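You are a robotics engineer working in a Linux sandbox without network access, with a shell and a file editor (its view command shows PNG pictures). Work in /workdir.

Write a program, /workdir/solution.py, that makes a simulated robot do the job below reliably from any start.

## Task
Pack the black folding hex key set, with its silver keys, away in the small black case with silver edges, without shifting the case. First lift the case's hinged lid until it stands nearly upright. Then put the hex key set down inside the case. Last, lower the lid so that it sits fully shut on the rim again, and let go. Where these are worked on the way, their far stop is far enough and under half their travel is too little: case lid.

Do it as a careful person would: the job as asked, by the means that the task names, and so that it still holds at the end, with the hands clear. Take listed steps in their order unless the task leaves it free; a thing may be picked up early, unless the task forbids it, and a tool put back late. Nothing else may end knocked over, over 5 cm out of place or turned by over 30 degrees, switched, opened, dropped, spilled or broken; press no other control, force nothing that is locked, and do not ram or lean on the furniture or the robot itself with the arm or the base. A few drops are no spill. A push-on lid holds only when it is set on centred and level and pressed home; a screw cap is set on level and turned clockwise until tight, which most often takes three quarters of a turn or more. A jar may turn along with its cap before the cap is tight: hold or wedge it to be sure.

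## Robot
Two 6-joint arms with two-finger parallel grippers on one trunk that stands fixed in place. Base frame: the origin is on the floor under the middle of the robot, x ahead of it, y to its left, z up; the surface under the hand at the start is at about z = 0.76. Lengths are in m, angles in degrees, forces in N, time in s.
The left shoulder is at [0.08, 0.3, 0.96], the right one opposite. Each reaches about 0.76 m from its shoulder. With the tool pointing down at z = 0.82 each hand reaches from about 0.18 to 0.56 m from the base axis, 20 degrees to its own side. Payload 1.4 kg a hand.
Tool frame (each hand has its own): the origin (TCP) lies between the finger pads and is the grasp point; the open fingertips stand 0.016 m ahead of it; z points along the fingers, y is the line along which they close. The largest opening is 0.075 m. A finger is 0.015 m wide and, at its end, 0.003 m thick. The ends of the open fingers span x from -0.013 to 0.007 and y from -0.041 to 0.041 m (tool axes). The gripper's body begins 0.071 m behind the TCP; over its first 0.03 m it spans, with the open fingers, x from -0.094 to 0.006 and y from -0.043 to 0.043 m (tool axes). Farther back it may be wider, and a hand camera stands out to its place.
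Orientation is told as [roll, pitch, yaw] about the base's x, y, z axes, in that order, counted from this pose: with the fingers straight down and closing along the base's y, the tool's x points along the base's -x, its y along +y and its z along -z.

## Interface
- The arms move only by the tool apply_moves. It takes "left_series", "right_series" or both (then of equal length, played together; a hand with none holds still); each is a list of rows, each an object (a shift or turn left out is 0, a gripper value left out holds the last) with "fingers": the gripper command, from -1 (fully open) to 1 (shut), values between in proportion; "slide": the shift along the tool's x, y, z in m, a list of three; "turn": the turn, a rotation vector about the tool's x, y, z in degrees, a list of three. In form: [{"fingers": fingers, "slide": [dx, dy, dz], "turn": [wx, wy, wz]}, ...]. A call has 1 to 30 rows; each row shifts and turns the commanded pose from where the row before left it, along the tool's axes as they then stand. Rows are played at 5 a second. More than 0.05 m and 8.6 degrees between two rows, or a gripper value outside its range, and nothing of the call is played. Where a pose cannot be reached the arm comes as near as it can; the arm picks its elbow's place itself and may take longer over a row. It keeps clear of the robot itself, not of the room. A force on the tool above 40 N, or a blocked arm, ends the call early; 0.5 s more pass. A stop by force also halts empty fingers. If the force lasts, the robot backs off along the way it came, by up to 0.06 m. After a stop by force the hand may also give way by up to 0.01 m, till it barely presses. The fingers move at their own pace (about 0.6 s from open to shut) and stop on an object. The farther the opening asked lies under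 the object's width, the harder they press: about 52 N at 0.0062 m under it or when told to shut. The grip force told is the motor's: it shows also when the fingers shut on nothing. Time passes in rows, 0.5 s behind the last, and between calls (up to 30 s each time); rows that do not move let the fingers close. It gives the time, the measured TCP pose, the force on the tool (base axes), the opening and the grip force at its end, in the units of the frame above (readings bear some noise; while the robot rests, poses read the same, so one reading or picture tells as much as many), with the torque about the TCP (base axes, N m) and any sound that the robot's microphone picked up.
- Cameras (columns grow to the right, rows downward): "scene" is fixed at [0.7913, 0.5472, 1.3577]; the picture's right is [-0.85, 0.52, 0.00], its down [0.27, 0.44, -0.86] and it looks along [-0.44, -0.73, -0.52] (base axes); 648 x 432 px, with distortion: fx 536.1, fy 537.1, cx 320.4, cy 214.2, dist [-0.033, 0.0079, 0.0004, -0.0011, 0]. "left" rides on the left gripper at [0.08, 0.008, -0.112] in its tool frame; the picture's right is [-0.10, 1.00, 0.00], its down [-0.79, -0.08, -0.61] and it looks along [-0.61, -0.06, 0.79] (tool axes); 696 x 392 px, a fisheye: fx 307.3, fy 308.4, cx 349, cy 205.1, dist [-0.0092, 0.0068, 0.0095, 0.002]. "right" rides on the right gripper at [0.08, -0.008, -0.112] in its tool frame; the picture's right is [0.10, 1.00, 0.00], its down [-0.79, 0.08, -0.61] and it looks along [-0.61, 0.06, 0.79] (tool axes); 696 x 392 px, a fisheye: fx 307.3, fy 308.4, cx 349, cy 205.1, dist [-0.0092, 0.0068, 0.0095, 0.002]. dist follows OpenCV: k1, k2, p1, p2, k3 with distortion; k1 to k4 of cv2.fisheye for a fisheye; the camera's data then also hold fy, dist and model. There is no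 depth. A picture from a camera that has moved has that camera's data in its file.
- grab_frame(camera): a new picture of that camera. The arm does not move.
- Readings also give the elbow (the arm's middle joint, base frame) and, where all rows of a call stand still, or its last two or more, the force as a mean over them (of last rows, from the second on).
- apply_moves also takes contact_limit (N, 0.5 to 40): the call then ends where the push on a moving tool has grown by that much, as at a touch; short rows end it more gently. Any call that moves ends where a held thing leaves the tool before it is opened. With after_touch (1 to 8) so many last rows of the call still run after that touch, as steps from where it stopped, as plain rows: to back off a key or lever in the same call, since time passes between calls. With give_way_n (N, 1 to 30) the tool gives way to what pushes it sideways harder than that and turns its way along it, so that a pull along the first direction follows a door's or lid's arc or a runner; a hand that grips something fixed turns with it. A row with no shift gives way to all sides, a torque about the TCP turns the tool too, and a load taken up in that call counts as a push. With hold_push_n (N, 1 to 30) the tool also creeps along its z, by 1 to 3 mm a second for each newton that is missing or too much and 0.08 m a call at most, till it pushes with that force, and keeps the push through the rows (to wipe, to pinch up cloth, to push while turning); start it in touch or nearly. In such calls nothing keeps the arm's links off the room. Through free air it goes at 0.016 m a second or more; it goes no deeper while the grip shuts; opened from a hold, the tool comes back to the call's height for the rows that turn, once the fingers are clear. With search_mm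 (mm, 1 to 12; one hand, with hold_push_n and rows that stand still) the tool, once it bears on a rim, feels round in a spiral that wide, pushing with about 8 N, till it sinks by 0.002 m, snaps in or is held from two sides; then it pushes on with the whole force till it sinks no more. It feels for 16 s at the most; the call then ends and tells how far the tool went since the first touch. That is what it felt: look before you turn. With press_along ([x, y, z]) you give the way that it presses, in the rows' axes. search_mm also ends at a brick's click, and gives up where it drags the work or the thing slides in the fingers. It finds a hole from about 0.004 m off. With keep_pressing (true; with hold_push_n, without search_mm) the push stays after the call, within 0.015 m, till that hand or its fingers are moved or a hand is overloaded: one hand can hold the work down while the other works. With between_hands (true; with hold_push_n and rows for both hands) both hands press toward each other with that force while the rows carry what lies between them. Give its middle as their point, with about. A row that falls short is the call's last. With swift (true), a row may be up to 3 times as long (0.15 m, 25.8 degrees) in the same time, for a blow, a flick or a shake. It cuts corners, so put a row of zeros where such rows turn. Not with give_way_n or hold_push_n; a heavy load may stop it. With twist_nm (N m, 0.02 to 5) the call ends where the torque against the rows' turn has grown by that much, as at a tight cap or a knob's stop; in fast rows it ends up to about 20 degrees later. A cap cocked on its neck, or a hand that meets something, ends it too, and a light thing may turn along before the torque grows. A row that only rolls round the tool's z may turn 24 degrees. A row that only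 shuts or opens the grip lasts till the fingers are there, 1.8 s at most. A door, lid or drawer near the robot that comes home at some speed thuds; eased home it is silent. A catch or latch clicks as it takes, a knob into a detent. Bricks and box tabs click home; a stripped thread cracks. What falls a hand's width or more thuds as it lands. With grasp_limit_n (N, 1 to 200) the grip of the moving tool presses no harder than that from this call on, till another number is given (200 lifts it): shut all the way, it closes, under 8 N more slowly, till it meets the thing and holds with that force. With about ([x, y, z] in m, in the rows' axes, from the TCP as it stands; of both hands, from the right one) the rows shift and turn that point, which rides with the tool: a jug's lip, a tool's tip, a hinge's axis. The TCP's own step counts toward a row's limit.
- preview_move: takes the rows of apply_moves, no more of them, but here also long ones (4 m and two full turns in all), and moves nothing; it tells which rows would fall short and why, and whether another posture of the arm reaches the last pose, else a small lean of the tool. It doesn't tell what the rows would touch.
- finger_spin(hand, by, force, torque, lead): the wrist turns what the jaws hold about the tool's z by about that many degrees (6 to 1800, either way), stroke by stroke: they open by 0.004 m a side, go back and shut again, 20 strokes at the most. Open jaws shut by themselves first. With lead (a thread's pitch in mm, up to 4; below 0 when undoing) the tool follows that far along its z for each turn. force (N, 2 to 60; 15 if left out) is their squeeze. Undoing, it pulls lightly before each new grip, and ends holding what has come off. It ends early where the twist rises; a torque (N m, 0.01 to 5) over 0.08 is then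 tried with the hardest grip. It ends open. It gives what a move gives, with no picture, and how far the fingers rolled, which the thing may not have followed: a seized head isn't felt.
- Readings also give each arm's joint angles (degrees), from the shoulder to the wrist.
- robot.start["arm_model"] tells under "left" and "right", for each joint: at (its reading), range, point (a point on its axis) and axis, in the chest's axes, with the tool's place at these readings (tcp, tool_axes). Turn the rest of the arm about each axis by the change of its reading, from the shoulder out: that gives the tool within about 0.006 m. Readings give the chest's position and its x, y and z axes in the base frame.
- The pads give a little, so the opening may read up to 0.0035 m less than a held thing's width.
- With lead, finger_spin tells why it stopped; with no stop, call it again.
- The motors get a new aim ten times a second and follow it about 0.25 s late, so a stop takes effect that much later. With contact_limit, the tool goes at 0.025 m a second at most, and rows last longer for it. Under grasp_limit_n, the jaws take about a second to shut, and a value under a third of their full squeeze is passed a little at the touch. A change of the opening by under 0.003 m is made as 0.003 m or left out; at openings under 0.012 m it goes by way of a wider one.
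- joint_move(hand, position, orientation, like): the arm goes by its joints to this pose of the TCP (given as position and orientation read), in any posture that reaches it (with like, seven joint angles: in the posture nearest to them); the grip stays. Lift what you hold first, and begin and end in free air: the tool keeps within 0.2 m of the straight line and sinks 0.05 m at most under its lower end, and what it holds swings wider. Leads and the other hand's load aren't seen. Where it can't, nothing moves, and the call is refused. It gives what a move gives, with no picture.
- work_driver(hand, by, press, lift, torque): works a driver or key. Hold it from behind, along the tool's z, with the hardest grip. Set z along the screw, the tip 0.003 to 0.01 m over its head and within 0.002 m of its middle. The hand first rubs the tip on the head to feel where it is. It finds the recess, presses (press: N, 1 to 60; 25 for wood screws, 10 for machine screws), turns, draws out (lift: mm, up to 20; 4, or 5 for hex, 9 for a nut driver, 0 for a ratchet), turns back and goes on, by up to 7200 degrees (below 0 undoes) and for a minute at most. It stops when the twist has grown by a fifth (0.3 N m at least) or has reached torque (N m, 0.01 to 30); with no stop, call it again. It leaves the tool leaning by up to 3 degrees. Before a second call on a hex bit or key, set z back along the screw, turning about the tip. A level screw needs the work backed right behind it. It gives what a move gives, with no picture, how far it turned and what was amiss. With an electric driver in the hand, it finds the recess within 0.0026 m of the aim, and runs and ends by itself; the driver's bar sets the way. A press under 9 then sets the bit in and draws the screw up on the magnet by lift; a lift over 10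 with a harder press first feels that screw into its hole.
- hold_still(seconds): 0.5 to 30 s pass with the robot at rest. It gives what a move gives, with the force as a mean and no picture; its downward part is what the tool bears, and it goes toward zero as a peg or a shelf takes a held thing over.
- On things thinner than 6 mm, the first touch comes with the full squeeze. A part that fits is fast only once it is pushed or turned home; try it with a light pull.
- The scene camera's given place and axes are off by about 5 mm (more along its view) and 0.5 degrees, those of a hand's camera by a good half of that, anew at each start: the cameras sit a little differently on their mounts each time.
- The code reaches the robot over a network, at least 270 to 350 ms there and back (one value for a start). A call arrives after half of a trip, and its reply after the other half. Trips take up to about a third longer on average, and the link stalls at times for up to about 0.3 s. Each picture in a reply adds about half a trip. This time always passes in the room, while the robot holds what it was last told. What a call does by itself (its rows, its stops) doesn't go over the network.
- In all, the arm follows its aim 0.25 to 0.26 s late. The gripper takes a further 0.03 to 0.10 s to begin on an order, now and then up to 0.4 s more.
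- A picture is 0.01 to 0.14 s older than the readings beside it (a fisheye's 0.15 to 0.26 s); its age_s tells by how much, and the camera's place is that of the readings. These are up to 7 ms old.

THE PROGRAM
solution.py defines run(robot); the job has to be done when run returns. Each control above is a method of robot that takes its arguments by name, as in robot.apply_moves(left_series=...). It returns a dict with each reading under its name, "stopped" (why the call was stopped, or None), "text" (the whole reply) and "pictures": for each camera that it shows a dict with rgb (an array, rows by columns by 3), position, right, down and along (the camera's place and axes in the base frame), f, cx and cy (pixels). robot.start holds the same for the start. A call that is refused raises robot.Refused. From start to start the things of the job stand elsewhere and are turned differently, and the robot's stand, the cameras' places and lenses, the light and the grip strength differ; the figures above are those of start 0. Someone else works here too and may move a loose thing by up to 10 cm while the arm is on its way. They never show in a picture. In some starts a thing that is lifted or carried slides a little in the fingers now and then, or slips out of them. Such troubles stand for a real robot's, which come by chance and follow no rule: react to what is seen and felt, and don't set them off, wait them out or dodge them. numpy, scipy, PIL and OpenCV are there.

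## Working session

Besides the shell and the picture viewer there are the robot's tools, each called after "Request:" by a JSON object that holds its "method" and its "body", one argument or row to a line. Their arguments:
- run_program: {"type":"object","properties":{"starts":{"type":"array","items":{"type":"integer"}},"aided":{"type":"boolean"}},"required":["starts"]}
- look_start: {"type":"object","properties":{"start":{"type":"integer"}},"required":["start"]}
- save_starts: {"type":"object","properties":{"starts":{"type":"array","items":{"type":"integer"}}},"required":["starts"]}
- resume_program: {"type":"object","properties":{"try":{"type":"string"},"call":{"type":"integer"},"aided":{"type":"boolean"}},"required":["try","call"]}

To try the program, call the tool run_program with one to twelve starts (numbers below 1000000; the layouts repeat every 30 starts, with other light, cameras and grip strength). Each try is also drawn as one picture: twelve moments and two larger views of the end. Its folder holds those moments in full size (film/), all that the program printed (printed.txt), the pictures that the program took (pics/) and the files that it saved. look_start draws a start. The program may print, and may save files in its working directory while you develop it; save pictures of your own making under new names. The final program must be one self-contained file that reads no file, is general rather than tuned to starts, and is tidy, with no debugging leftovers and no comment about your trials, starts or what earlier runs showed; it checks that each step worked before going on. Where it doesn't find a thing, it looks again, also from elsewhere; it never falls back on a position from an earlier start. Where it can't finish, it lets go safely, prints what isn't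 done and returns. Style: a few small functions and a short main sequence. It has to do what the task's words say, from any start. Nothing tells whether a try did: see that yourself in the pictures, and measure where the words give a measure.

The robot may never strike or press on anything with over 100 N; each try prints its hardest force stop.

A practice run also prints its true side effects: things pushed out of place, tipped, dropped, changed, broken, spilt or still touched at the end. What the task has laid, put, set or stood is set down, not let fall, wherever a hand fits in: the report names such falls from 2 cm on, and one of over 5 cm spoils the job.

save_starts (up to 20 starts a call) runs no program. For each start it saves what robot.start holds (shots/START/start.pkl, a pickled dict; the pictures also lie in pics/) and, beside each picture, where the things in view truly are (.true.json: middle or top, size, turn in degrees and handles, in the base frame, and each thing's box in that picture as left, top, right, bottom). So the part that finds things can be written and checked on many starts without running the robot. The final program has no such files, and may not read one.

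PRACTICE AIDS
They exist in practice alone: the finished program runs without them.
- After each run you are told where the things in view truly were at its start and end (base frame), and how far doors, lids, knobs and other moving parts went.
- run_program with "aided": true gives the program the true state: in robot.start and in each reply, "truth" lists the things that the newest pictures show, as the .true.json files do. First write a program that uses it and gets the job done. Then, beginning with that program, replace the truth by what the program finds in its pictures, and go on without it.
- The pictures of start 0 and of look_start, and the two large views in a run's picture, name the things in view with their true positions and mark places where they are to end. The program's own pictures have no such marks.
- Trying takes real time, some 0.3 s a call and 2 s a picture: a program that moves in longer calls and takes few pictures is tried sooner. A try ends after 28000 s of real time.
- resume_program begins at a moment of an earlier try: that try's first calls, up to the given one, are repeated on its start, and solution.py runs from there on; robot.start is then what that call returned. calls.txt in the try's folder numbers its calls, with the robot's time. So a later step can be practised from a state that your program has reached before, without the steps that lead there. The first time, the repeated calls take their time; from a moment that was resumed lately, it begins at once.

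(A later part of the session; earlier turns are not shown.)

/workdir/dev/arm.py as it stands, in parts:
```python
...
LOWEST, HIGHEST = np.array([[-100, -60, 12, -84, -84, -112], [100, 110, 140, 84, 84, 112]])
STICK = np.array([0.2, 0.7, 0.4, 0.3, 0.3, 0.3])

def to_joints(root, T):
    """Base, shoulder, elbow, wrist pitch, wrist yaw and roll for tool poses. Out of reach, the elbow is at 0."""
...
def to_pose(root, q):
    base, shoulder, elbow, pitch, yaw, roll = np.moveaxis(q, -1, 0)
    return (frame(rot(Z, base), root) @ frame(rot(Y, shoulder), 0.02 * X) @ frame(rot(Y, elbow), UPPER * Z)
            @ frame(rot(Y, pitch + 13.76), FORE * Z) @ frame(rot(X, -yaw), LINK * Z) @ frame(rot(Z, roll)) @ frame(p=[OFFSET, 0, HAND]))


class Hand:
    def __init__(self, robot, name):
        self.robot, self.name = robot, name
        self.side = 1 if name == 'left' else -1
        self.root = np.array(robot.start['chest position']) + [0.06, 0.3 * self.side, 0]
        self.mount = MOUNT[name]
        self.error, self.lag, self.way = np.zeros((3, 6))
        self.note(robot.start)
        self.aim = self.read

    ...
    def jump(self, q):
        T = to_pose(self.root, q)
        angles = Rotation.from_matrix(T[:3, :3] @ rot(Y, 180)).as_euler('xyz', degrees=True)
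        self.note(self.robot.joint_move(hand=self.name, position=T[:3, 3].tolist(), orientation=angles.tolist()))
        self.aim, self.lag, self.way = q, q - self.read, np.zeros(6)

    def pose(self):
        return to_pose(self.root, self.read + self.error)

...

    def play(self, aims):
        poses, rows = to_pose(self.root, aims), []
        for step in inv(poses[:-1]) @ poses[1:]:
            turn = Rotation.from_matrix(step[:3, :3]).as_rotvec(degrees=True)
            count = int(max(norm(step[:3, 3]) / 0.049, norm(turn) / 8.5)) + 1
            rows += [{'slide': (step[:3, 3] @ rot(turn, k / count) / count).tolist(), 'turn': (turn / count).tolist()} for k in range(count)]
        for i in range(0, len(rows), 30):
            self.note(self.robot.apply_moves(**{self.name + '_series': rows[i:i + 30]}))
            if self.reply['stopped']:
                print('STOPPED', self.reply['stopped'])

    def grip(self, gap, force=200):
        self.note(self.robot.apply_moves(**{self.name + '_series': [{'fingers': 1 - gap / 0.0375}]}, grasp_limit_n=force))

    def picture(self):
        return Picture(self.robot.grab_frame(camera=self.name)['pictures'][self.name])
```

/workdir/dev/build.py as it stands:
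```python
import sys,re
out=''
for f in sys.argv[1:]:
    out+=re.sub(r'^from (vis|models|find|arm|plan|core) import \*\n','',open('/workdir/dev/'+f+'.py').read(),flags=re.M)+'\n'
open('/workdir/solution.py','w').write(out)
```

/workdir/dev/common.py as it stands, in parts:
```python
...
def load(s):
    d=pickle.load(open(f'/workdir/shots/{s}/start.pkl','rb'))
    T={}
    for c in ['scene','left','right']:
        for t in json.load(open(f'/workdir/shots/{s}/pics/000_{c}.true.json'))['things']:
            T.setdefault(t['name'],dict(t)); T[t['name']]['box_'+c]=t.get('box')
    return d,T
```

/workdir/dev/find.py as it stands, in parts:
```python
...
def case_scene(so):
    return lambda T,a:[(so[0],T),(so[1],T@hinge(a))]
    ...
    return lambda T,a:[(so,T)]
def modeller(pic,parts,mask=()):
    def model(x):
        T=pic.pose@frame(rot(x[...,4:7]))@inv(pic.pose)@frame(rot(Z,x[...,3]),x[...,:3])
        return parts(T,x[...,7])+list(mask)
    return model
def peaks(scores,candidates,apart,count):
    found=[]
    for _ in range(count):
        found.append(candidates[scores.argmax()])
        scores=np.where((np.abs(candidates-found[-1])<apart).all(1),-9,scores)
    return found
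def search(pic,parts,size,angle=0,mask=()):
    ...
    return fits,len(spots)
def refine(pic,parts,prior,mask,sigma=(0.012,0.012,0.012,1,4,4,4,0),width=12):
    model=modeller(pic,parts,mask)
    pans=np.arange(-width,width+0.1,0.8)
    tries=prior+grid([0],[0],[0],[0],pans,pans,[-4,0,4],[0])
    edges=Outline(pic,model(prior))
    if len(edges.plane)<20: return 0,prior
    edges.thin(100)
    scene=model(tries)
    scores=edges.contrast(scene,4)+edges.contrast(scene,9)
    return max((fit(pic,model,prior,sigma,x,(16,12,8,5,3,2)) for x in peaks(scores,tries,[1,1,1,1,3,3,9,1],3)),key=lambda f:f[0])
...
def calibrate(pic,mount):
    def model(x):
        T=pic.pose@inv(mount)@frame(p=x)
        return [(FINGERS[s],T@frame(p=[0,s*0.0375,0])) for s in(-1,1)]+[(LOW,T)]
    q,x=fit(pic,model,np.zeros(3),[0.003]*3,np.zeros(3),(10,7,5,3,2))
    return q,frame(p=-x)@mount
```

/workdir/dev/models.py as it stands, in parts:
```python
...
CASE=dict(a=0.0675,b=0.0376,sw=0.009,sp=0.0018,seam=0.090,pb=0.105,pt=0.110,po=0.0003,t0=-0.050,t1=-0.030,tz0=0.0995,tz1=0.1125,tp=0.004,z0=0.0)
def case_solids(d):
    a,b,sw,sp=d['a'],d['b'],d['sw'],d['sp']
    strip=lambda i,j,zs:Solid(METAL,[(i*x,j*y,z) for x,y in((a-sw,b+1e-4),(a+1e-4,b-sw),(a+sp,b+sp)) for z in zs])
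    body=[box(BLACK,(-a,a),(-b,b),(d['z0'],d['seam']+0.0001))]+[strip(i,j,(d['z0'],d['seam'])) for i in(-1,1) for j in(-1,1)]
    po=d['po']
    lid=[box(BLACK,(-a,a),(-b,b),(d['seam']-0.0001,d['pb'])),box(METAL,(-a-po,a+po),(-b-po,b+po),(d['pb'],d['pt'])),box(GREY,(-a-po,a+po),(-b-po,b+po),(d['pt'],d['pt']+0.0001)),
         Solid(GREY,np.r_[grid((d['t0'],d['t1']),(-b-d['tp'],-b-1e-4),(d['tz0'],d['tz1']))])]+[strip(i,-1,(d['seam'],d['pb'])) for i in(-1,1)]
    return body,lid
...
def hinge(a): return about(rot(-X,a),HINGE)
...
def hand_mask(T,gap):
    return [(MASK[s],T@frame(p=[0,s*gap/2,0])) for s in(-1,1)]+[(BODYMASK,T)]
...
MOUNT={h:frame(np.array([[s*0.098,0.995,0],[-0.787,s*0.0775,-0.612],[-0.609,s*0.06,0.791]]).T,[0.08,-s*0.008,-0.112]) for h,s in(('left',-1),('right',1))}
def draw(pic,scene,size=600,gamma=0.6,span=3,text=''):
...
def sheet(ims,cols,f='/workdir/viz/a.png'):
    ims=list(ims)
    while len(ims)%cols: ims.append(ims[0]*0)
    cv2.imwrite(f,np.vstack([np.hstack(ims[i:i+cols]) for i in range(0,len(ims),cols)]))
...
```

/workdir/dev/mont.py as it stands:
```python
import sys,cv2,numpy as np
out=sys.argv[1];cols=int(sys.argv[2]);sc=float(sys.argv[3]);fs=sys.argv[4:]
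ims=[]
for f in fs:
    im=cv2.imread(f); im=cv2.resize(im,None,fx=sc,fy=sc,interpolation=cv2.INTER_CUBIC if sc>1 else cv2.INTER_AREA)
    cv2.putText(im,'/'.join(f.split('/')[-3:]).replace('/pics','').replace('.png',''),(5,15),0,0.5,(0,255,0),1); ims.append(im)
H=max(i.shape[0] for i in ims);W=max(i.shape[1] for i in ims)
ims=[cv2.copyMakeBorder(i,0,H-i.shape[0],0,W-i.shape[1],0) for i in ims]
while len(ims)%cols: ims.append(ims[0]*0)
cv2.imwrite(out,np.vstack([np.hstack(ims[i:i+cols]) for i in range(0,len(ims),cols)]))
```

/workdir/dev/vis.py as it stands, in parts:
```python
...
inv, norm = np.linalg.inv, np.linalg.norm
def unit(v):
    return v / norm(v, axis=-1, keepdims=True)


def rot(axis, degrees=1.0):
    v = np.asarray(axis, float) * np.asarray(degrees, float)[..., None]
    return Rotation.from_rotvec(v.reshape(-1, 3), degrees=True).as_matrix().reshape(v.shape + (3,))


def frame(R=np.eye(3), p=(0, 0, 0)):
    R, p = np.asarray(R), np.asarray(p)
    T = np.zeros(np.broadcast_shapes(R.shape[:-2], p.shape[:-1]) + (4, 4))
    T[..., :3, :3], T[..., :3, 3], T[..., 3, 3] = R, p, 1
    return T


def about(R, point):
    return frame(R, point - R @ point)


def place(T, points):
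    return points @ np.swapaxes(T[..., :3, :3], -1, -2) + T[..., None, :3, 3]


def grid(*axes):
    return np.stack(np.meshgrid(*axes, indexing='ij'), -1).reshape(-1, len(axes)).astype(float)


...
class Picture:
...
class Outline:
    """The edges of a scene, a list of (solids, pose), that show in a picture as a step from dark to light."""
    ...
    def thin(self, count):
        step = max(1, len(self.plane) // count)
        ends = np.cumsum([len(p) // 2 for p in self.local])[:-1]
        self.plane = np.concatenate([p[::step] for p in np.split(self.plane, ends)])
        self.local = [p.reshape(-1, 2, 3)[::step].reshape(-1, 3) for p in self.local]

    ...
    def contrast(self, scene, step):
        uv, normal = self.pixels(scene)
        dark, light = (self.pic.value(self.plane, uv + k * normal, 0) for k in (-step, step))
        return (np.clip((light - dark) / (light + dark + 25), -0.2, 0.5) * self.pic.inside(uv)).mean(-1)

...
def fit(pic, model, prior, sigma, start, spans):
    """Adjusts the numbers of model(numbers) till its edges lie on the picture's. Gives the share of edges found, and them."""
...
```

```bash
cd /workdir; cat > dev/t8.py <<'E'
import sys,pickle; sys.path.insert(0,'/workdir/dev')
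from arm import *
np.set_printoptions(precision=1,suppress=True,linewidth=200,formatter={'float':lambda v:f'{v:5.2f}'})
for run in('011_start8','011_start50'):
  log=pickle.load(open(f'runs/{run}/log.pkl','rb'))
  for h in('left','right'):
    root=np.array([0.06,0.3 if h=='left' else -0.3,0.96]);L=[l for l in log if l['h']==h]
    rd=np.array([l['read'] for l in L]).reshape(5,4,3,6);sg=np.array([l['sg'] for l in L]).reshape(5,4,3,6)
    mv=(np.diff(rd,axis=2)*sg[:,:,1:])[[0,1,4]]
    for j in(0,1,2,3): print(j,' '.join(f'{a:.1f}/{b:.1f}' for a,b in mv[...,j].reshape(-1,2)))
    E=(to_pose(root,np.array([l['aim'] for l in L]))[:,:3,3]-np.array([l['p'] for l in L])).reshape(5,4,3,3)*1000
    print('cart lag change per step sd (by posture)',np.diff(E,axis=2).reshape(5,8,3).std(1).ravel())
E
python3 dev/t8.py
```

```text
0 0.4/0.2 0.5/0.2 0.5/0.2 0.5/0.2 0.3/0.4 0.6/0.1 0.5/0.3 0.5/0.2 0.6/0.2 0.5/0.2 0.5/0.1 0.5/0.1
1 0.5/0.2 0.5/0.2 0.7/0.5 0.4/0.3 0.3/0.0 0.3/0.1 0.7/0.1 0.4/0.6 0.6/0.1 0.7/0.3 0.5/-0.0 0.7/0.2
2 0.5/0.0 0.5/0.2 0.6/0.5 0.4/0.4 0.9/0.8 0.6/0.4 0.6/0.2 0.4/0.8 0.3/0.1 0.3/0.2 0.3/0.0 0.7/0.5
3 0.6/0.1 0.3/0.3 0.5/0.5 0.5/0.3 0.3/0.0 0.4/0.2 0.6/0.1 0.3/0.6 1.4/-0.7 0.2/0.6 0.1/-0.0 0.5/0.6
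cart lag change per step sd (by posture) [ 0.66  0.47  0.51  0.52  0.85  1.06  0.77  0.99  2.31  0.37  1.12  2.96  1.11  0.69  1.65]
0 0.4/0.1 0.5/0.1 0.6/0.2 0.4/0.5 0.6/0.0 0.3/0.2 0.5/0.1 0.6/0.1 0.5/0.3 0.5/0.2 0.6/0.1 0.4/0.1
1 0.5/0.3 0.3/0.5 -0.0/0.4 0.4/0.4 0.1/0.2 0.4/0.5 0.7/0.1 0.6/0.2 0.9/0.2 0.6/0.1 0.7/0.1 0.5/0.1
2 0.5/0.1 0.7/-0.0 0.0/0.3 0.2/0.6 1.2/0.1 0.8/0.2 0.9/0.0 0.5/0.4 0.4/0.1 0.6/0.6 0.8/0.0 0.4/-0.0
3 0.6/0.0 0.2/0.5 0.3/0.4 0.1/0.5 0.3/0.3 0.5/0.2 0.7/0.2 0.4/0.5 0.3/0.0 0.8/-0.2 0.8/-0.2 0.1/0.0
cart lag change per step sd (by posture) [ 0.38  0.45  0.62  0.79  0.60  0.91  0.39  0.59  1.82  0.55  0.80  5.11  0.65  0.23  1.45]
0 0.4/0.2 0.4/0.2 0.6/0.2 0.5/0.1 0.4/0.1 0.4/0.3 0.3/0.2 0.5/0.1 0.5/0.2 0.6/0.1 0.6/0.2 0.4/0.3
1 0.5/0.0 0.3/-0.0 0.8/0.2 0.5/0.2 0.6/0.2 0.8/0.1 0.6/0.1 0.5/0.5 0.8/0.0 0.8/0.1 0.2/0.4 0.5/0.0
2 0.6/0.4 0.1/0.6 1.0/0.0 0.6/0.4 0.5/0.2 0.3/0.2 1.0/0.1 0.3/0.4 0.6/0.2 1.0/-0.1 0.1/0.6 0.5/-0.0
3 0.4/0.0 0.4/-0.0 0.8/0.3 0.5/0.3 0.7/0.3 0.7/0.2 1.0/0.1 0.2/0.5 0.0/0.4 -0.1/1.9 0.2/0.4 0.8/0.0
cart lag change per step sd (by posture) [ 1.06  0.76  1.33  0.41  0.31  0.60  0.46  0.56  2.94  0.54  1.37  1.79  0.87  0.58  1.91]
0 0.5/0.2 0.4/0.2 0.8/0.1 0.5/0.1 0.6/0.3 0.3/0.3 0.5/0.2 0.5/0.1 0.5/0.2 0.5/0.1 0.4/0.2 0.6/0.2
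1 0.4/0.3 0.5/0.1 0.4/0.4 0.7/0.0 0.6/0.3 0.5/0.2 1.1/-0.0 0.3/0.4 0.6/0.1 0.9/-0.1 0.6/0.2 0.4/0.3
2 0.7/0.1 0.6/0.3 0.4/0.5 0.9/0.1 0.2/0.5 0.6/0.3 1.3/0.0 0.1/0.6 0.6/0.2 0.5/0.8 0.0/0.7 0.4/0.2
3 0.3/0.2 0.7/-0.0 0.4/0.6 0.8/0.1 0.6/0.4 0.4/0.2 1.1/0.1 0.2/0.5 0.6/0.0 0.8/-0.0 -0.2/1.1 0.2/0.0
cart lag change per step sd (by posture) [ 0.53  0.66  0.46  0.81  0.73  1.08  0.39  0.70  1.98  0.64  0.43  2.96  0.38  0.44  1.66]
```

```bash
cd /workdir; python3 - <<'E'
s=open('/workdir/dev/arm.py').read()
i=s.index('    def pose(self)');j=s.index('    def play(')
s=s[:i]+'''    def pose(self, q=None):
        T = to_pose(self.root, self.read if q is None else q)
        return frame(self.twist @ T[..., :3, :3], T[..., :3, 3])

    def joints(self, T):
        return to_joints(self.root, frame(self.twist.T @ T[..., :3, :3], T[..., :3, 3]))

    def follow(self, path, pace):
        """Moves through these joint angles, commanding each joint ahead by what its friction holds it back."""
        aims, last = [self.aim], self.read
        for q in path:
            way = np.where(np.abs(q - last) > 0.25 * STICK, np.sign(q - last), self.way)
            self.lag = self.lag + (way - self.way) * STICK
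            step = inv(to_pose(self.root, last)) @ to_pose(self.root, q)
            count = int(max(norm(step[:3, 3]) / pace, norm(q - last) / (200 * pace))) + 1
            aims += list(np.linspace(last, q, count + 1)[1:] + self.lag)
            self.way, last = way, q
        self.play(np.array(aims))
        self.aim = aims[-1]
        self.lag = np.clip(self.aim - self.read, -1.5 - 2 * STICK, 1.5 + 2 * STICK)
        if pace > 0.02:
            self.way = 0.4 * self.way

    def move(self, T, pace=0.006, within=0.0015, tries=1):
        """Moves straight to a pose and corrects what is left; gives the remaining error."""
        now = self.pose()
        share = np.linspace(0, 1, int(norm((T - now)[:3, 3]) / 0.02) + 2)[1:]
        turn = Rotation.from_matrix(T[:3, :3] @ now[:3, :3].T).as_rotvec(degrees=True)
        self.follow(self.joints(frame(rot(turn, share) @ now[:3, :3], now[:3, 3] + share[:, None] * (T - now)[:3, 3])), pace)
        miss = (T - self.pose())[:3, 3]
        return self.move(T, pace, within, tries - 1) if tries > 1 and norm(miss) > within else miss

'''+s[j:]
s=s.replace("self.error, self.lag, self.way = np.zeros((3, 6))","self.twist, self.doubt, self.mount_score = np.eye(3), 3.0, 0.0\n        self.lag, self.way = np.zeros((2, 6))")
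s=s.replace("STICK = np.array([0.2, 0.7, 0.4, 0.3, 0.3, 0.3])","STICK = np.array([0.19, 0.66, 0.36, 0.28, 0.3, 0.25])")
s=s[:s.index('    def picture')]+'''    def picture(self):
        pic = Picture(self.robot.grab_frame(camera=self.name)['pictures'][self.name])
        if self.gap > 0.073:
            score, mount = calibrate(pic, MOUNT[self.name])
            if score > max(self.mount_score, 0.4):
                self.mount_score, self.mount = score, mount
        pic.pose = self.pose() @ self.mount
        pic.eye = pic.pose[:3, 3]
        return pic

    def look(self, thing, doubt, lid=0):
        pic, T = self.picture(), self.pose()
        model = modeller(pic, thing.parts, hand_mask(T, self.gap), T[:3, 3])
        prior = np.r_[thing.place, thing.yaw, 0, 0, 0, thing.angle]
        sigma = [doubt, doubt, doubt, 1 if doubt > 0.005 else 0.7, self.doubt, self.doubt, self.doubt, lid]
        starts = [prior]
        edges = Outline(pic, model(prior))
        if len(edges.plane) < 20:
            return 0
        ray = unit(thing.place + 0.03 * Z - pic.eye)
        side = unit(np.cross(ray, pic.pose[:3, 1]))
        steps = np.linspace(-3, 3, 31) * doubt
        g = grid(steps, steps, [-self.doubt, 0, self.doubt])
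        tries = np.tile(prior, (len(g), 1))
        tries[:, :3] += g[:, :2] @ [side, np.cross(ray, side)]
        tries[:, 4:7] += g[:, 2:] * ray
        edges.thin(100)
        scores = edges.contrast(model(tries), 3) + edges.contrast(model(tries), 8)
        score, x = max((fit(pic, model, prior, sigma, x, (14, 10, 7, 5, 3, 2)) for x in peaks(scores, tries, [doubt] * 3 + [99] * 5, 3)), key=lambda f: f[0])
        self.seen = (pic, model(x), score, x - prior)
        if score > 0.5:
            thing.place, thing.yaw, thing.angle = x[:3], x[3], x[7]
            self.twist, self.doubt = rot(-x[4:7]) @ self.twist, 0.5
        return score


class Thing:
    def __init__(self, parts, size):
        self.parts, self.size = parts, size
        self.place, self.yaw, self.angle = None, 0.0, 0.0

    @property
    def pose(self):
        return frame(rot(Z, self.yaw), self.place)
'''
open('/workdir/dev/arm.py','w').write(s)
s=open('/workdir/dev/find.py').read()
s=s.replace("def modeller(pic,parts,mask=()):","def modeller(pic,parts,mask=(),centre=None):\n    centre=pic.eye if centre is None else centre").replace("T=pic.pose@frame(rot(x[...,4:7]))@inv(pic.pose)@frame","T=about(rot(x[...,4:7]),centre)@frame")
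s=s[:s.index('def refine')]+s[s.index('LOW='):]
open('/workdir/dev/find.py','w').write(s)
E
cat > dev/dbg.py <<'E'
import pickle,warnings
warnings.simplefilter('ignore')
np.set_printoptions(precision=1,suppress=True,linewidth=200,formatter={'float':lambda v:f'{v:.1f}'})
VIEWS=[]
def truth(h,n): return next((t for t in h.reply.get('truth',[]) if t['name']==n),None)
FIRST={}
def state(h):
    c,l=truth(h,'instrument case'),truth(h,'case lid')
    if not c or not l: return '-'
    f=FIRST.setdefault('c',c)
    return f"lid {l['now']:.0f} case {(np.array(c['centre'])-f['centre'])*1000@rot(Z,f['yaw'])} yaw {c['yaw']-f['yaw']:.0f} tilt {c['tilt']}"
def seen(h,tag):
    pic,scene,q,d=h.seen
    VIEWS.append(draw(pic,scene,400,text=f'{tag} {q:.2f}'));sheet(VIEWS,4,'views.png')
    print(tag,f'q{q:.2f}',d*[1e3,1e3,1e3,1,1,1,1,1])
E
cat > dev/e4.py <<'E'
from arm import *
PARK=np.array([0,-25,100,40,0,0.])
QL=np.array([-0.040,-0.040,0.1105]);QT=np.array([0.0045,0,0.0135])
def pinch_pose(case,th,beta,sg,qt=QT,ql=QL):
    R=case.pose[:3,:3]@rot(X,beta)@rot(Y,180)@rot(Z,sg)
    return frame(R,place(case.pose@hinge(th),ql[None])[...,0,:]-R@qt)
def okq(q): return ((q>LOWEST)&(q<HIGHEST)).all(-1)
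def run(robot):
    hands=[Hand(robot,n) for n in('left','right')]
    for h in hands: h.jump(PARK)
    case=Thing(case_scene(case_solids(CASE)),0.135)
    fits,_=search(Picture(robot.grab_frame(camera='scene')['pictures']['scene']),case.parts,0.135)
    case.place,case.yaw=fits[0][1][:3],fits[0][1][3]
    TH=np.linspace(0,84,13);best=(1e9,)
    for h in hands:
        for sg in(-90,90):
            for b0 in range(-80,81,5):
                for db in range(-60,41,10):
                    B=b0+db*TH/84;T=pinch_pose(case,TH,B,sg);q=h.joints(T)
                    if not okq(q).all() or place(T,np.array([[0.085,0,-0.125]]))[...,2].min()<0.815: continue
                    off=B+TH-(90 if T[0,:3,0]@case.pose[:3,:3]@rot(X,b0)@Y<0 else 0)
                    cost=(np.abs(off).max()/60)**2+(abs(off[0])/60)**2+(db/60)**2+(25/q[:,2].min())**2
                    if cost<best[0]: best=(cost,h,sg,B,off,q)
    cost,h,sg,B,off,q=best;print(h.name,sg,B[[0,-1]],off[[0,-1]],q[0],q[-1])
    T0=pinch_pose(case,0,B[0],sg);C=case.place+0.06*Z;up=np.array([0,-12,0,0,0,0])
    for pitch in range(int(90-abs(B[0])),91,2):
        if pitch<45: continue
        R=T0[:3,:3];ax=unit(np.cross(R[:,2],-Z)+1e-9);R=rot(ax,pitch-(90-abs(B[0])))@R
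        L=frame(R,C-R@([0.08,0,-0.112]+0.25*np.array([-0.27,0,0.96])));break
    h.follow([h.joints(L)+up,h.joints(L)],0.035);h.follow([h.read],0.01)
    h.look(case,0.012);seen(h,'far');print(state(h))
    def grab(th,b,first):
        T=pinch_pose(case,th,b,sg);out=unit(-T[:3,2]+(case.pose@hinge(th))[:3,:3]@[0,-0.5,0.7])
        h.move(frame(p=0.04*out)@T,0.012);h.move(frame(p=0.025*out)@T);h.grip(0.034)
        h.look(case,0.003,lid=0 if first else 5);seen(h,'near')
        T=pinch_pose(case,case.angle,b,sg)
        e=h.move(frame(p=0.008*out)@T,0.004,tries=2);print(' pre',e*1000@case.pose[:3,:3])
        e=h.move(frame(p=-0.001*out)@T,0.003);print(' on',e*1000@case.pose[:3,:3],state(h))
        h.grip(0,6);print(' gap',h.gap,h.reply[h.name+'_finger_force'],state(h));h.look(case,0.002,lid=0 if first else 2);seen(h,'held')
        return out
    def swing(ths,Bs):
        for th,b in zip(ths,Bs):
            e=h.move(pinch_pose(case,th,b,sg),0.003);print(f' {th:.0f}',e*1000@case.pose[:3,:3],h.gap,state(h))
    grab(0,B[0],True);swing(TH[1:],B[1:]);h.grip(0.034);print('open',state(h))
    case.angle=84;h.move(frame(p=0.03*Z-0.03*h.pose()[:3,2])@h.pose());robot.grab_frame(camera='scene')
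    h.look(case,0.004,lid=8);seen(h,'opened');print(state(h))
    if truth(h,'case lid')['now']>60:
        grab(case.angle,B[-1],False);swing(TH[-2::-1],B[-2::-1]);h.grip(0.034);print('shut',state(h))
        h.move(frame(p=0.03*Z-0.03*h.pose()[:3,2])@h.pose());print(state(h))
E
python3 - <<'E'
import sys; sys.path.insert(0,'/workdir/dev')
from arm import *
print((rot(X,30)@rot(Y,180)@rot(Z,90)).round(2))
E
python3 dev/build.py vis models find arm dbg e4
```

```text
[[-0.    1.    0.  ]
 [ 0.87  0.    0.5 ]
 [ 0.5   0.   -0.87]]
```

Request:
{"method": "run_program", "body": {
  "starts": [21,23],
  "aided": true
}}

```text
start 21: the program ran to its end; ended at 116 s after 53 calls; force stops 0; side effects: none; picture: runs/012_start21/film.png
truly, at the start (base frame, m): case lid middle [0.466, -0.167, 0.861], turned to -0.0 degrees (shut 0.0, open 88.0); folding hex key set middle [0.513, 0.016, 0.77], turned 157.0 degrees; instrument case middle [0.466, -0.168, 0.805], turned -142.0 degrees; mode switch middle [0.491, -0.386, 0.823], slid to 0.0 (shut 0.0, open 0.016); cycle key middle [0.518, -0.356, 0.82], slid to -0.0 (shut 0.0, open 0.003); close key middle [0.541, -0.333, 0.82], slid to -0.0 (shut 0.0, open 0.003); printed wedge middle [0.347, -0.204, 0.764], turned -135.0 degrees; open key middle [0.564, -0.31, 0.82], slid to -0.0 (shut 0.0, open 0.003); driver power switch middle [0.52, -0.416, 0.823], slid to 0.0 (shut 0.0, open 0.016); claw driver middle [0.537, -0.368, 0.788], turned -135.0 degrees; steel base plate middle [0.39, -0.491, 0.766], turned -135.0 degrees; thickest hex key middle [0.513, 0.024, 0.779], turned to 3.8 degrees (shut 0.0, open 180.0); thick hex key middle [0.507, 0.019, 0.781], turned to 9.0 degrees (shut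 0.0, open 180.0); thin hex key middle [0.501, 0.016, 0.782], turned to 13.0 degrees (shut 0.0, open 180.0); wooden test cylinder middle [0.689, -0.414, 0.815], turned -135.0 degrees; thinnest hex key middle [0.496, 0.013, 0.782], turned to 17.0 degrees (shut 0.0, open 180.0)
truly, at the end (base frame, m): case lid middle [0.468, -0.168, 0.861], turned to -0.0 degrees (shut 0.0, open 88.0); folding hex key set middle [0.513, 0.016, 0.77], turned 157.0 degrees; instrument case middle [0.468, -0.169, 0.805], turned -144.0 degrees; thinnest hex key middle [0.496, 0.013, 0.782], turned to 17.0 degrees (shut 0.0, open 180.0); thin hex key middle [0.501, 0.016, 0.782], turned to 13.0 degrees (shut 0.0, open 180.0); thick hex key middle [0.507, 0.019, 0.781], turned to 9.0 degrees (shut 0.0, open 180.0); thickest hex key middle [0.513, 0.024, 0.779], turned to 3.8 degrees (shut 0.0, open 180.0); printed wedge middle [0.347, -0.204, 0.764], turned -135.0 degrees; socket middle [0.631, 0.023, 0.774], turned -135.0 degrees; open key middle [0.564, -0.31, 0.82], slid to -0.0 (shut 0.0, open 0.003); close key middle [0.541, -0.333, 0.82], slid to -0.0 (shut 0.0, open 0.003); cycle key middle [0.518, -0.356, 0.82], slid to -0.0 (shut 0.0, open 0.003); mode switch middle [0.491, -0.386, 0.823], slid to 0.0 (shut 0.0, open 0.016); claw driver middle [0.537, -0.368, 0.788], turned -135.0 degrees; driver power switch middle [0.52, -0.416, 0.823], slid to 0.0 (shut 0.0, open 0.016); wooden test cylinder middle [0.689, -0.414, 0.815], turned -135.0 degrees
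truly, parts that move: case lid turns from 0 (shut) to 88 (open) degrees: -0 at the start, -0 to 82.2 on the way, -0 at the end; mode switch slides from 0 (shut) to 16 (open) mm: 0 at the start, 0 to 0 on the way, 0 at the end; cycle key slides from 0 (shut) to 3 (open) mm: -0 at the start, -0 to -0 on the way, -0 at the end; close key slides from 0 (shut) to 3 (open) mm: -0 at the start, -0 to -0 on the way, -0 at the end; open key slides from 0 (shut) to 3 (open) mm: -0 at the start, -0 to -0 on the way, -0 at the end; driver power switch slides from 0 (shut) to 16 (open) mm: 0 at the start, 0 to 0 on the way, 0 at the end; thickest hex key turns from 0 (shut) to 180 (open) degrees: 3.8 at the start, 3.8 to 3.8 on the way, 3.8 at the end; thick hex key turns from 0 (shut) to 180 (open) degrees: 9 at the start, 9 to 9 on the way, 9 at the end
5.0] [-25.0 39.0] [41.0 44.0 65.7 62.8 -64.8 96.9] [22.8 36.5 55.4 59.6 -43.0 68.9]
far q0.64 [-2.6 23.5 3.1 -0.3 0.9 -2.8 -1.3 0.0]
lid -0 case [0.0 0.0 0.0] yaw 0 tilt 0
near q0.83 [0.1 -1.1 0.2 0.1 0.2 0.1 0.0 0.0]
 pre [-1.1 -0.9 1.0]
 on [1.7 1.1 -3.3] lid -0 case [0.0 0.0 0.0] yaw 0 tilt 0
 gap 0.0197 9.2 lid 0 case [-1.4 -0.2 0.0] yaw -1 tilt 0
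held q0.90 [0.4 0.3 0.5 0.0 0.1 -0.1 0.0 0.0]
 7 [0.0 0.7 3.9] 0.0198 lid 2 case [-1.4 -0.2 0.0] yaw -1 tilt 0
 14 [-0.2 -0.5 1.0] 0.0197 lid 11 case [-1.4 -0.2 0.0] yaw -1 tilt 0
 21 [0.2 -0.6 0.6] 0.0198 lid 18 case [-0.6 -0.8 0.0] yaw -1 tilt 0
 28 [-0.2 -0.3 0.1] 0.0198 lid 25 case [-1.2 -1.6 0.0] yaw -1 tilt 0
 35 [0.2 0.8 -0.2] 0.0198 lid 32 case [-1.2 -1.6 0.0] yaw 0 tilt 0
 42 [0.2 0.5 -0.8] 0.0198 lid 39 case [-1.2 -1.6 0.0] yaw 0 tilt 0
 49 [0.1 0.2 -0.9] 0.0196 lid 46 case [-1.2 -1.6 0.0] yaw 0 tilt 0
 56 [-0.1 1.2 -0.2] 0.0196 lid 52 case [-1.2 -1.6 0.0] yaw 0 tilt 0
 63 [-1.8 -0.2 -1.6] 0.0198 lid 59 case [-0.6 -0.8 0.0] yaw -1 tilt 0
 70 [-0.4 -0.4 -2.0] 0.0196 lid 66 case [-1.2 -1.6 0.0] yaw -1 tilt 0
 77 [-0.5 -1.4 -1.3] 0.0196 lid 74 case [-0.6 -0.8 0.0] yaw -1 tilt 0
 84 [-0.8 -3.7 -1.4] 0.0196 lid 82 case [-0.6 -0.8 0.0] yaw -1 tilt 0
open lid 82 case [-0.6 -0.8 0.0] yaw -1 tilt 0
opened q0.76 [1.8 -1.6 -1.5 -0.1 -0.1 -0.1 -0.0 -2.2]
lid 82 case [-0.6 -0.8 0.0] yaw -1 tilt 0
near q0.80 [0.4 -2.2 0.5 -0.2 -0.2 0.0 -0.1 0.1]
 pre [-0.1 0.3 0.0]
 on [0.9 -1.6 -0.8] lid 82 case [-0.6 -0.8 0.0] yaw -1 tilt 0
 gap 0.0197 23.5 lid 82 case [-0.6 -0.8 0.0] yaw 0 tilt 0
held q0.71 [-0.1 0.0 -0.4 0.1 -0.1 0.1 0.0 -0.2]
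 77 [0.7 -2.5 0.5] 0.0199 lid 79 case [-0.6 -0.8 0.0] yaw -1 tilt 0
 70 [0.8 -0.6 -0.7] 0.0198 lid 71 case [-0.6 -0.8 0.0] yaw -1 tilt 0
 63 [0.5 0.4 -0.9] 0.0198 lid 63 case [-0.6 -0.8 0.0] yaw -1 tilt 0
 56 [0.7 1.6 -1.2] 0.0199 lid 56 case [-0.6 -0.8 0.0] yaw -1 tilt 0
 49 [0.2 0.2 -1.2] 0.0198 lid 50 case [0.2 -1.4 0.0] yaw -1 tilt 0
 42 [-0.3 0.8 -1.1] 0.0199 lid 42 case [0.2 -1.4 0.0] yaw -1 tilt 0
 35 [-0.8 1.7 0.5] 0.0198 lid 33 case [0.2 -1.4 0.0] yaw -1 tilt 0
 28 [-0.5 -0.1 -1.5] 0.0199 lid 27 case [0.2 -1.4 0.0] yaw -1 tilt 0
 21 [-0.2 1.0 -0.3] 0.0198 lid 19 case [-0.6 -0.8 0.0] yaw -1 tilt 0
 14 [0.2 1.7 2.1] 0.0199 lid 9 case [-0.6 -0.8 0.0] yaw -1 tilt 0
 7 [-1.3 -0.4 3.4] 0.0198 lid 1 case [0.6 0.8 0.0] yaw -1 tilt 0
 0 [-0.7 -1.9 -3.6] 0.0197 lid -0 case [-0.2 1.4 0.0] yaw -2 tilt 0
shut lid -0 case [-1.0 2.0 0.0] yaw -2 tilt 0
lid -0 case [-1.0 2.0 0.0] yaw -2 tilt 0

start 23: the program ran to its end; ended at 70 s after 31 calls; force stops 0; side effects: none; picture: runs/012_start23/film.png
truly, at the start (base frame, m): case lid middle [0.73, 0.079, 0.861], turned to -0.0 degrees (shut 0.0, open 88.0); folding hex key set middle [0.653, 0.165, 0.77], turned 42.0 degrees; instrument case middle [0.73, 0.079, 0.805], turned 60.0 degrees; mode switch middle [0.455, -0.351, 0.823], slid to 0.0 (shut 0.0, open 0.016); cycle key middle [0.482, -0.321, 0.82], slid to -0.0 (shut 0.0, open 0.003); close key middle [0.506, -0.298, 0.82], slid to -0.0 (shut 0.0, open 0.003); driver power switch middle [0.485, -0.38, 0.823], slid to 0.0 (shut 0.0, open 0.016); claw driver middle [0.502, -0.332, 0.788], turned -135.0 degrees; open key middle [0.529, -0.274, 0.82], slid to -0.0 (shut 0.0, open 0.003); steel base plate middle [0.354, -0.456, 0.766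], turned -135.0 degrees; printed wedge middle [0.312, -0.169, 0.764], turned -135.0 degrees; wooden test cylinder middle [0.654, -0.378, 0.815], turned -135.0 degrees; thinnest hex key middle [0.658, 0.181, 0.782], turned to 17.0 degrees (shut 0.0, open 180.0); thin hex key middle [0.658, 0.176, 0.782], turned to 13.0 degrees (shut 0.0, open 180.0); thick hex key middle [0.659, 0.169, 0.781], turned to 9.0 degrees (shut 0.0, open 180.0); thickest hex key middle [0.66, 0.162, 0.779], turned to 3.8 degrees (shut 0.0, open 180.0)
truly, at the end (base frame, m): case lid middle [0.768, 0.12, 0.861], turned to -0.0 degrees (shut 0.0, open 88.0); folding hex key set middle [0.653, 0.165, 0.77], turned 42.0 degrees; instrument case middle [0.768, 0.12, 0.805], turned 60.0 degrees; thickest hex key middle [0.66, 0.162, 0.779], turned to 3.8 degrees (shut 0.0, open 180.0); thick hex key middle [0.659, 0.169, 0.781], turned to 9.0 degrees (shut 0.0, open 180.0); thin hex key middle [0.658, 0.176, 0.782], turned to 13.0 degrees (shut 0.0, open 180.0); thinnest hex key middle [0.658, 0.181, 0.782], turned to 17.0 degrees (shut 0.0, open 180.0); mode switch middle [0.455, -0.351, 0.823], slid to 0.0 (shut 0.0, open 0.016); cycle key middle [0.482, -0.321, 0.82], slid to -0.0 (shut 0.0, open 0.003); driver power switch middle [0.485, -0.38, 0.823], slid to 0.0 (shut 0.0, open 0.016); close key middle [0.506, -0.298, 0.82], slid to -0.0 (shut 0.0, open 0.003); open key middle [0.529, -0.274, 0.82], slid to -0.0 (shut 0.0, open 0.003); kitchen scale tare button middle [0.869, 0.071, 0.779], slid to -0.0 (shut 0.0, open 0.002); claw driver middle [0.502, -0.332, 0.788], turned -135.0 degrees; socket middle [0.804, 0.267, 0.774], turned -135.0 degrees; motor plug middle [0.849, -0.086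, 0.768], turned -135.0 degrees
truly, parts that move: case lid turns from 0 (shut) to 88 (open) degrees: -0 at the start, -0 to -0 on the way, -0 at the end; mode switch slides from 0 (shut) to 16 (open) mm: 0 at the start, 0 to 0 on the way, 0 at the end; cycle key slides from 0 (shut) to 3 (open) mm: -0 at the start, -0 to -0 on the way, -0 at the end; close key slides from 0 (shut) to 3 (open) mm: -0 at the start, -0 to -0 on the way, -0 at the end; driver power switch slides from 0 (shut) to 16 (open) mm: 0 at the start, 0 to 0 on the way, 0 at the end; open key slides from 0 (shut) to 3 (open) mm: -0 at the start, -0 to -0 on the way, -0 at the end; thinnest hex key turns from 0 (shut) to 180 (open) degrees: 17 at the start, 17 to 17 on the way, 17 at the end; thin hex key turns from 0 (shut) to 180 (open) degrees: 13 at the start, 13 to 13 on the way, 13 at the end
left 90 [-70.0 -70.0] [-70.0 14.0] [-20.2 68.0 34.5 -6.0 -9.6 3.5] [-18.3 40.1 72.8 -16.2 -11.4 4.2]
far q0.76 [6.6 2.3 1.5 0.0 -2.8 0.4 0.6 0.0]
lid -0 case [0.0 0.0 0.0] yaw 0 tilt 0
near q0.47 [1.2 1.3 2.7 0.0 0.3 -0.1 -0.0 0.0]
 pre [-1.0 0.2 -1.1]
 on [1.0 -1.0 0.3] lid -0 case [54.5 -12.4 0.0] yaw 0 tilt 0
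 gap 0.0 30.8 lid -0 case [54.5 -12.4 0.0] yaw 0 tilt 0
held q0.39 [0.4 -0.2 -1.3 -0.0 -0.1 -0.1 -0.0 0.0]
 7 [-1.5 1.7 7.4] 0.0 lid -0 case [54.5 -12.4 0.0] yaw 0 tilt 0
 14 [0.2 -1.2 -0.6] 0.0 lid -0 case [54.5 -12.4 0.0] yaw 0 tilt 0
 21 [-0.5 -0.4 -0.0] 0.0 lid -0 case [54.5 -12.4 0.0] yaw 0 tilt 0
 28 [0.6 -0.3 0.1] 0.0 lid -0 case [54.5 -12.4 0.0] yaw 0 tilt 0
 35 [-0.8 0.5 0.4] 0.0 lid -0 case [54.5 -12.4 0.0] yaw 0 tilt 0
 42 [-0.9 0.6 -0.2] 0.0 lid -0 case [54.5 -12.4 0.0] yaw 0 tilt 0
 49 [1.2 -0.3 0.9] 0.0 lid -0 case [54.5 -12.4 0.0] yaw 0 tilt 0
 56 [0.4 0.5 -0.8] 0.0 lid -0 case [54.5 -12.4 0.0] yaw 0 tilt 0
 63 [0.4 -0.1 -0.2] 0.0 lid -0 case [54.5 -12.4 0.0] yaw 0 tilt 0
 70 [-0.5 0.1 -0.6] 0.0 lid -0 case [54.5 -12.4 0.0] yaw 0 tilt 0
 77 [0.6 -0.2 -0.7] 0.0 lid -0 case [54.5 -12.4 0.0] yaw 0 tilt 0
 84 [-0.8 -1.1 1.4] 0.0 lid -0 case [54.5 -12.4 0.0] yaw 0 tilt 0
open lid -0 case [54.5 -12.4 0.0] yaw 0 tilt 0
opened q0.02 [0.1 1.2 0.1 -0.0 0.0 -0.0 0.0 1.8]
lid -0 case [54.5 -12.4 0.0] yaw 0 tilt 0
```

```bash
cd /workdir; python3 dev/mont.py viz/a.png 1 0.9 runs/012_start23/views.png; python3 dev/mont.py viz/b.png 3 0.75 runs/012_start23/pics/0{0[1-9],[1-9]?}_left.png runs/012_start23/pics/*scene.png; python3 dev/mont.py viz/c.png 1 1 viz/a.png viz/b.png; head -20 runs/012_start23/calls.txt | tr '\n' ';'
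```

```text
1 1.5 s joint_move;2 3.4 s joint_move;3 3.8 s grab_frame;4 13.5 s apply_moves;5 14.6 s apply_moves;6 15.0 s grab_frame;7 21.1 s apply_moves;8 22.8 s apply_moves;9 24.1 s apply_moves;10 24.5 s grab_frame;11 27.2 s apply_moves;12 28.5 s apply_moves;13 30.4 s apply_moves;14 33.3 s apply_moves;15 33.9 s grab_frame;16 36.7 s apply_moves;17 39.6 s apply_moves;18 41.7 s apply_moves;19 44.1 s apply_moves;20 46.4 s apply_moves;
```

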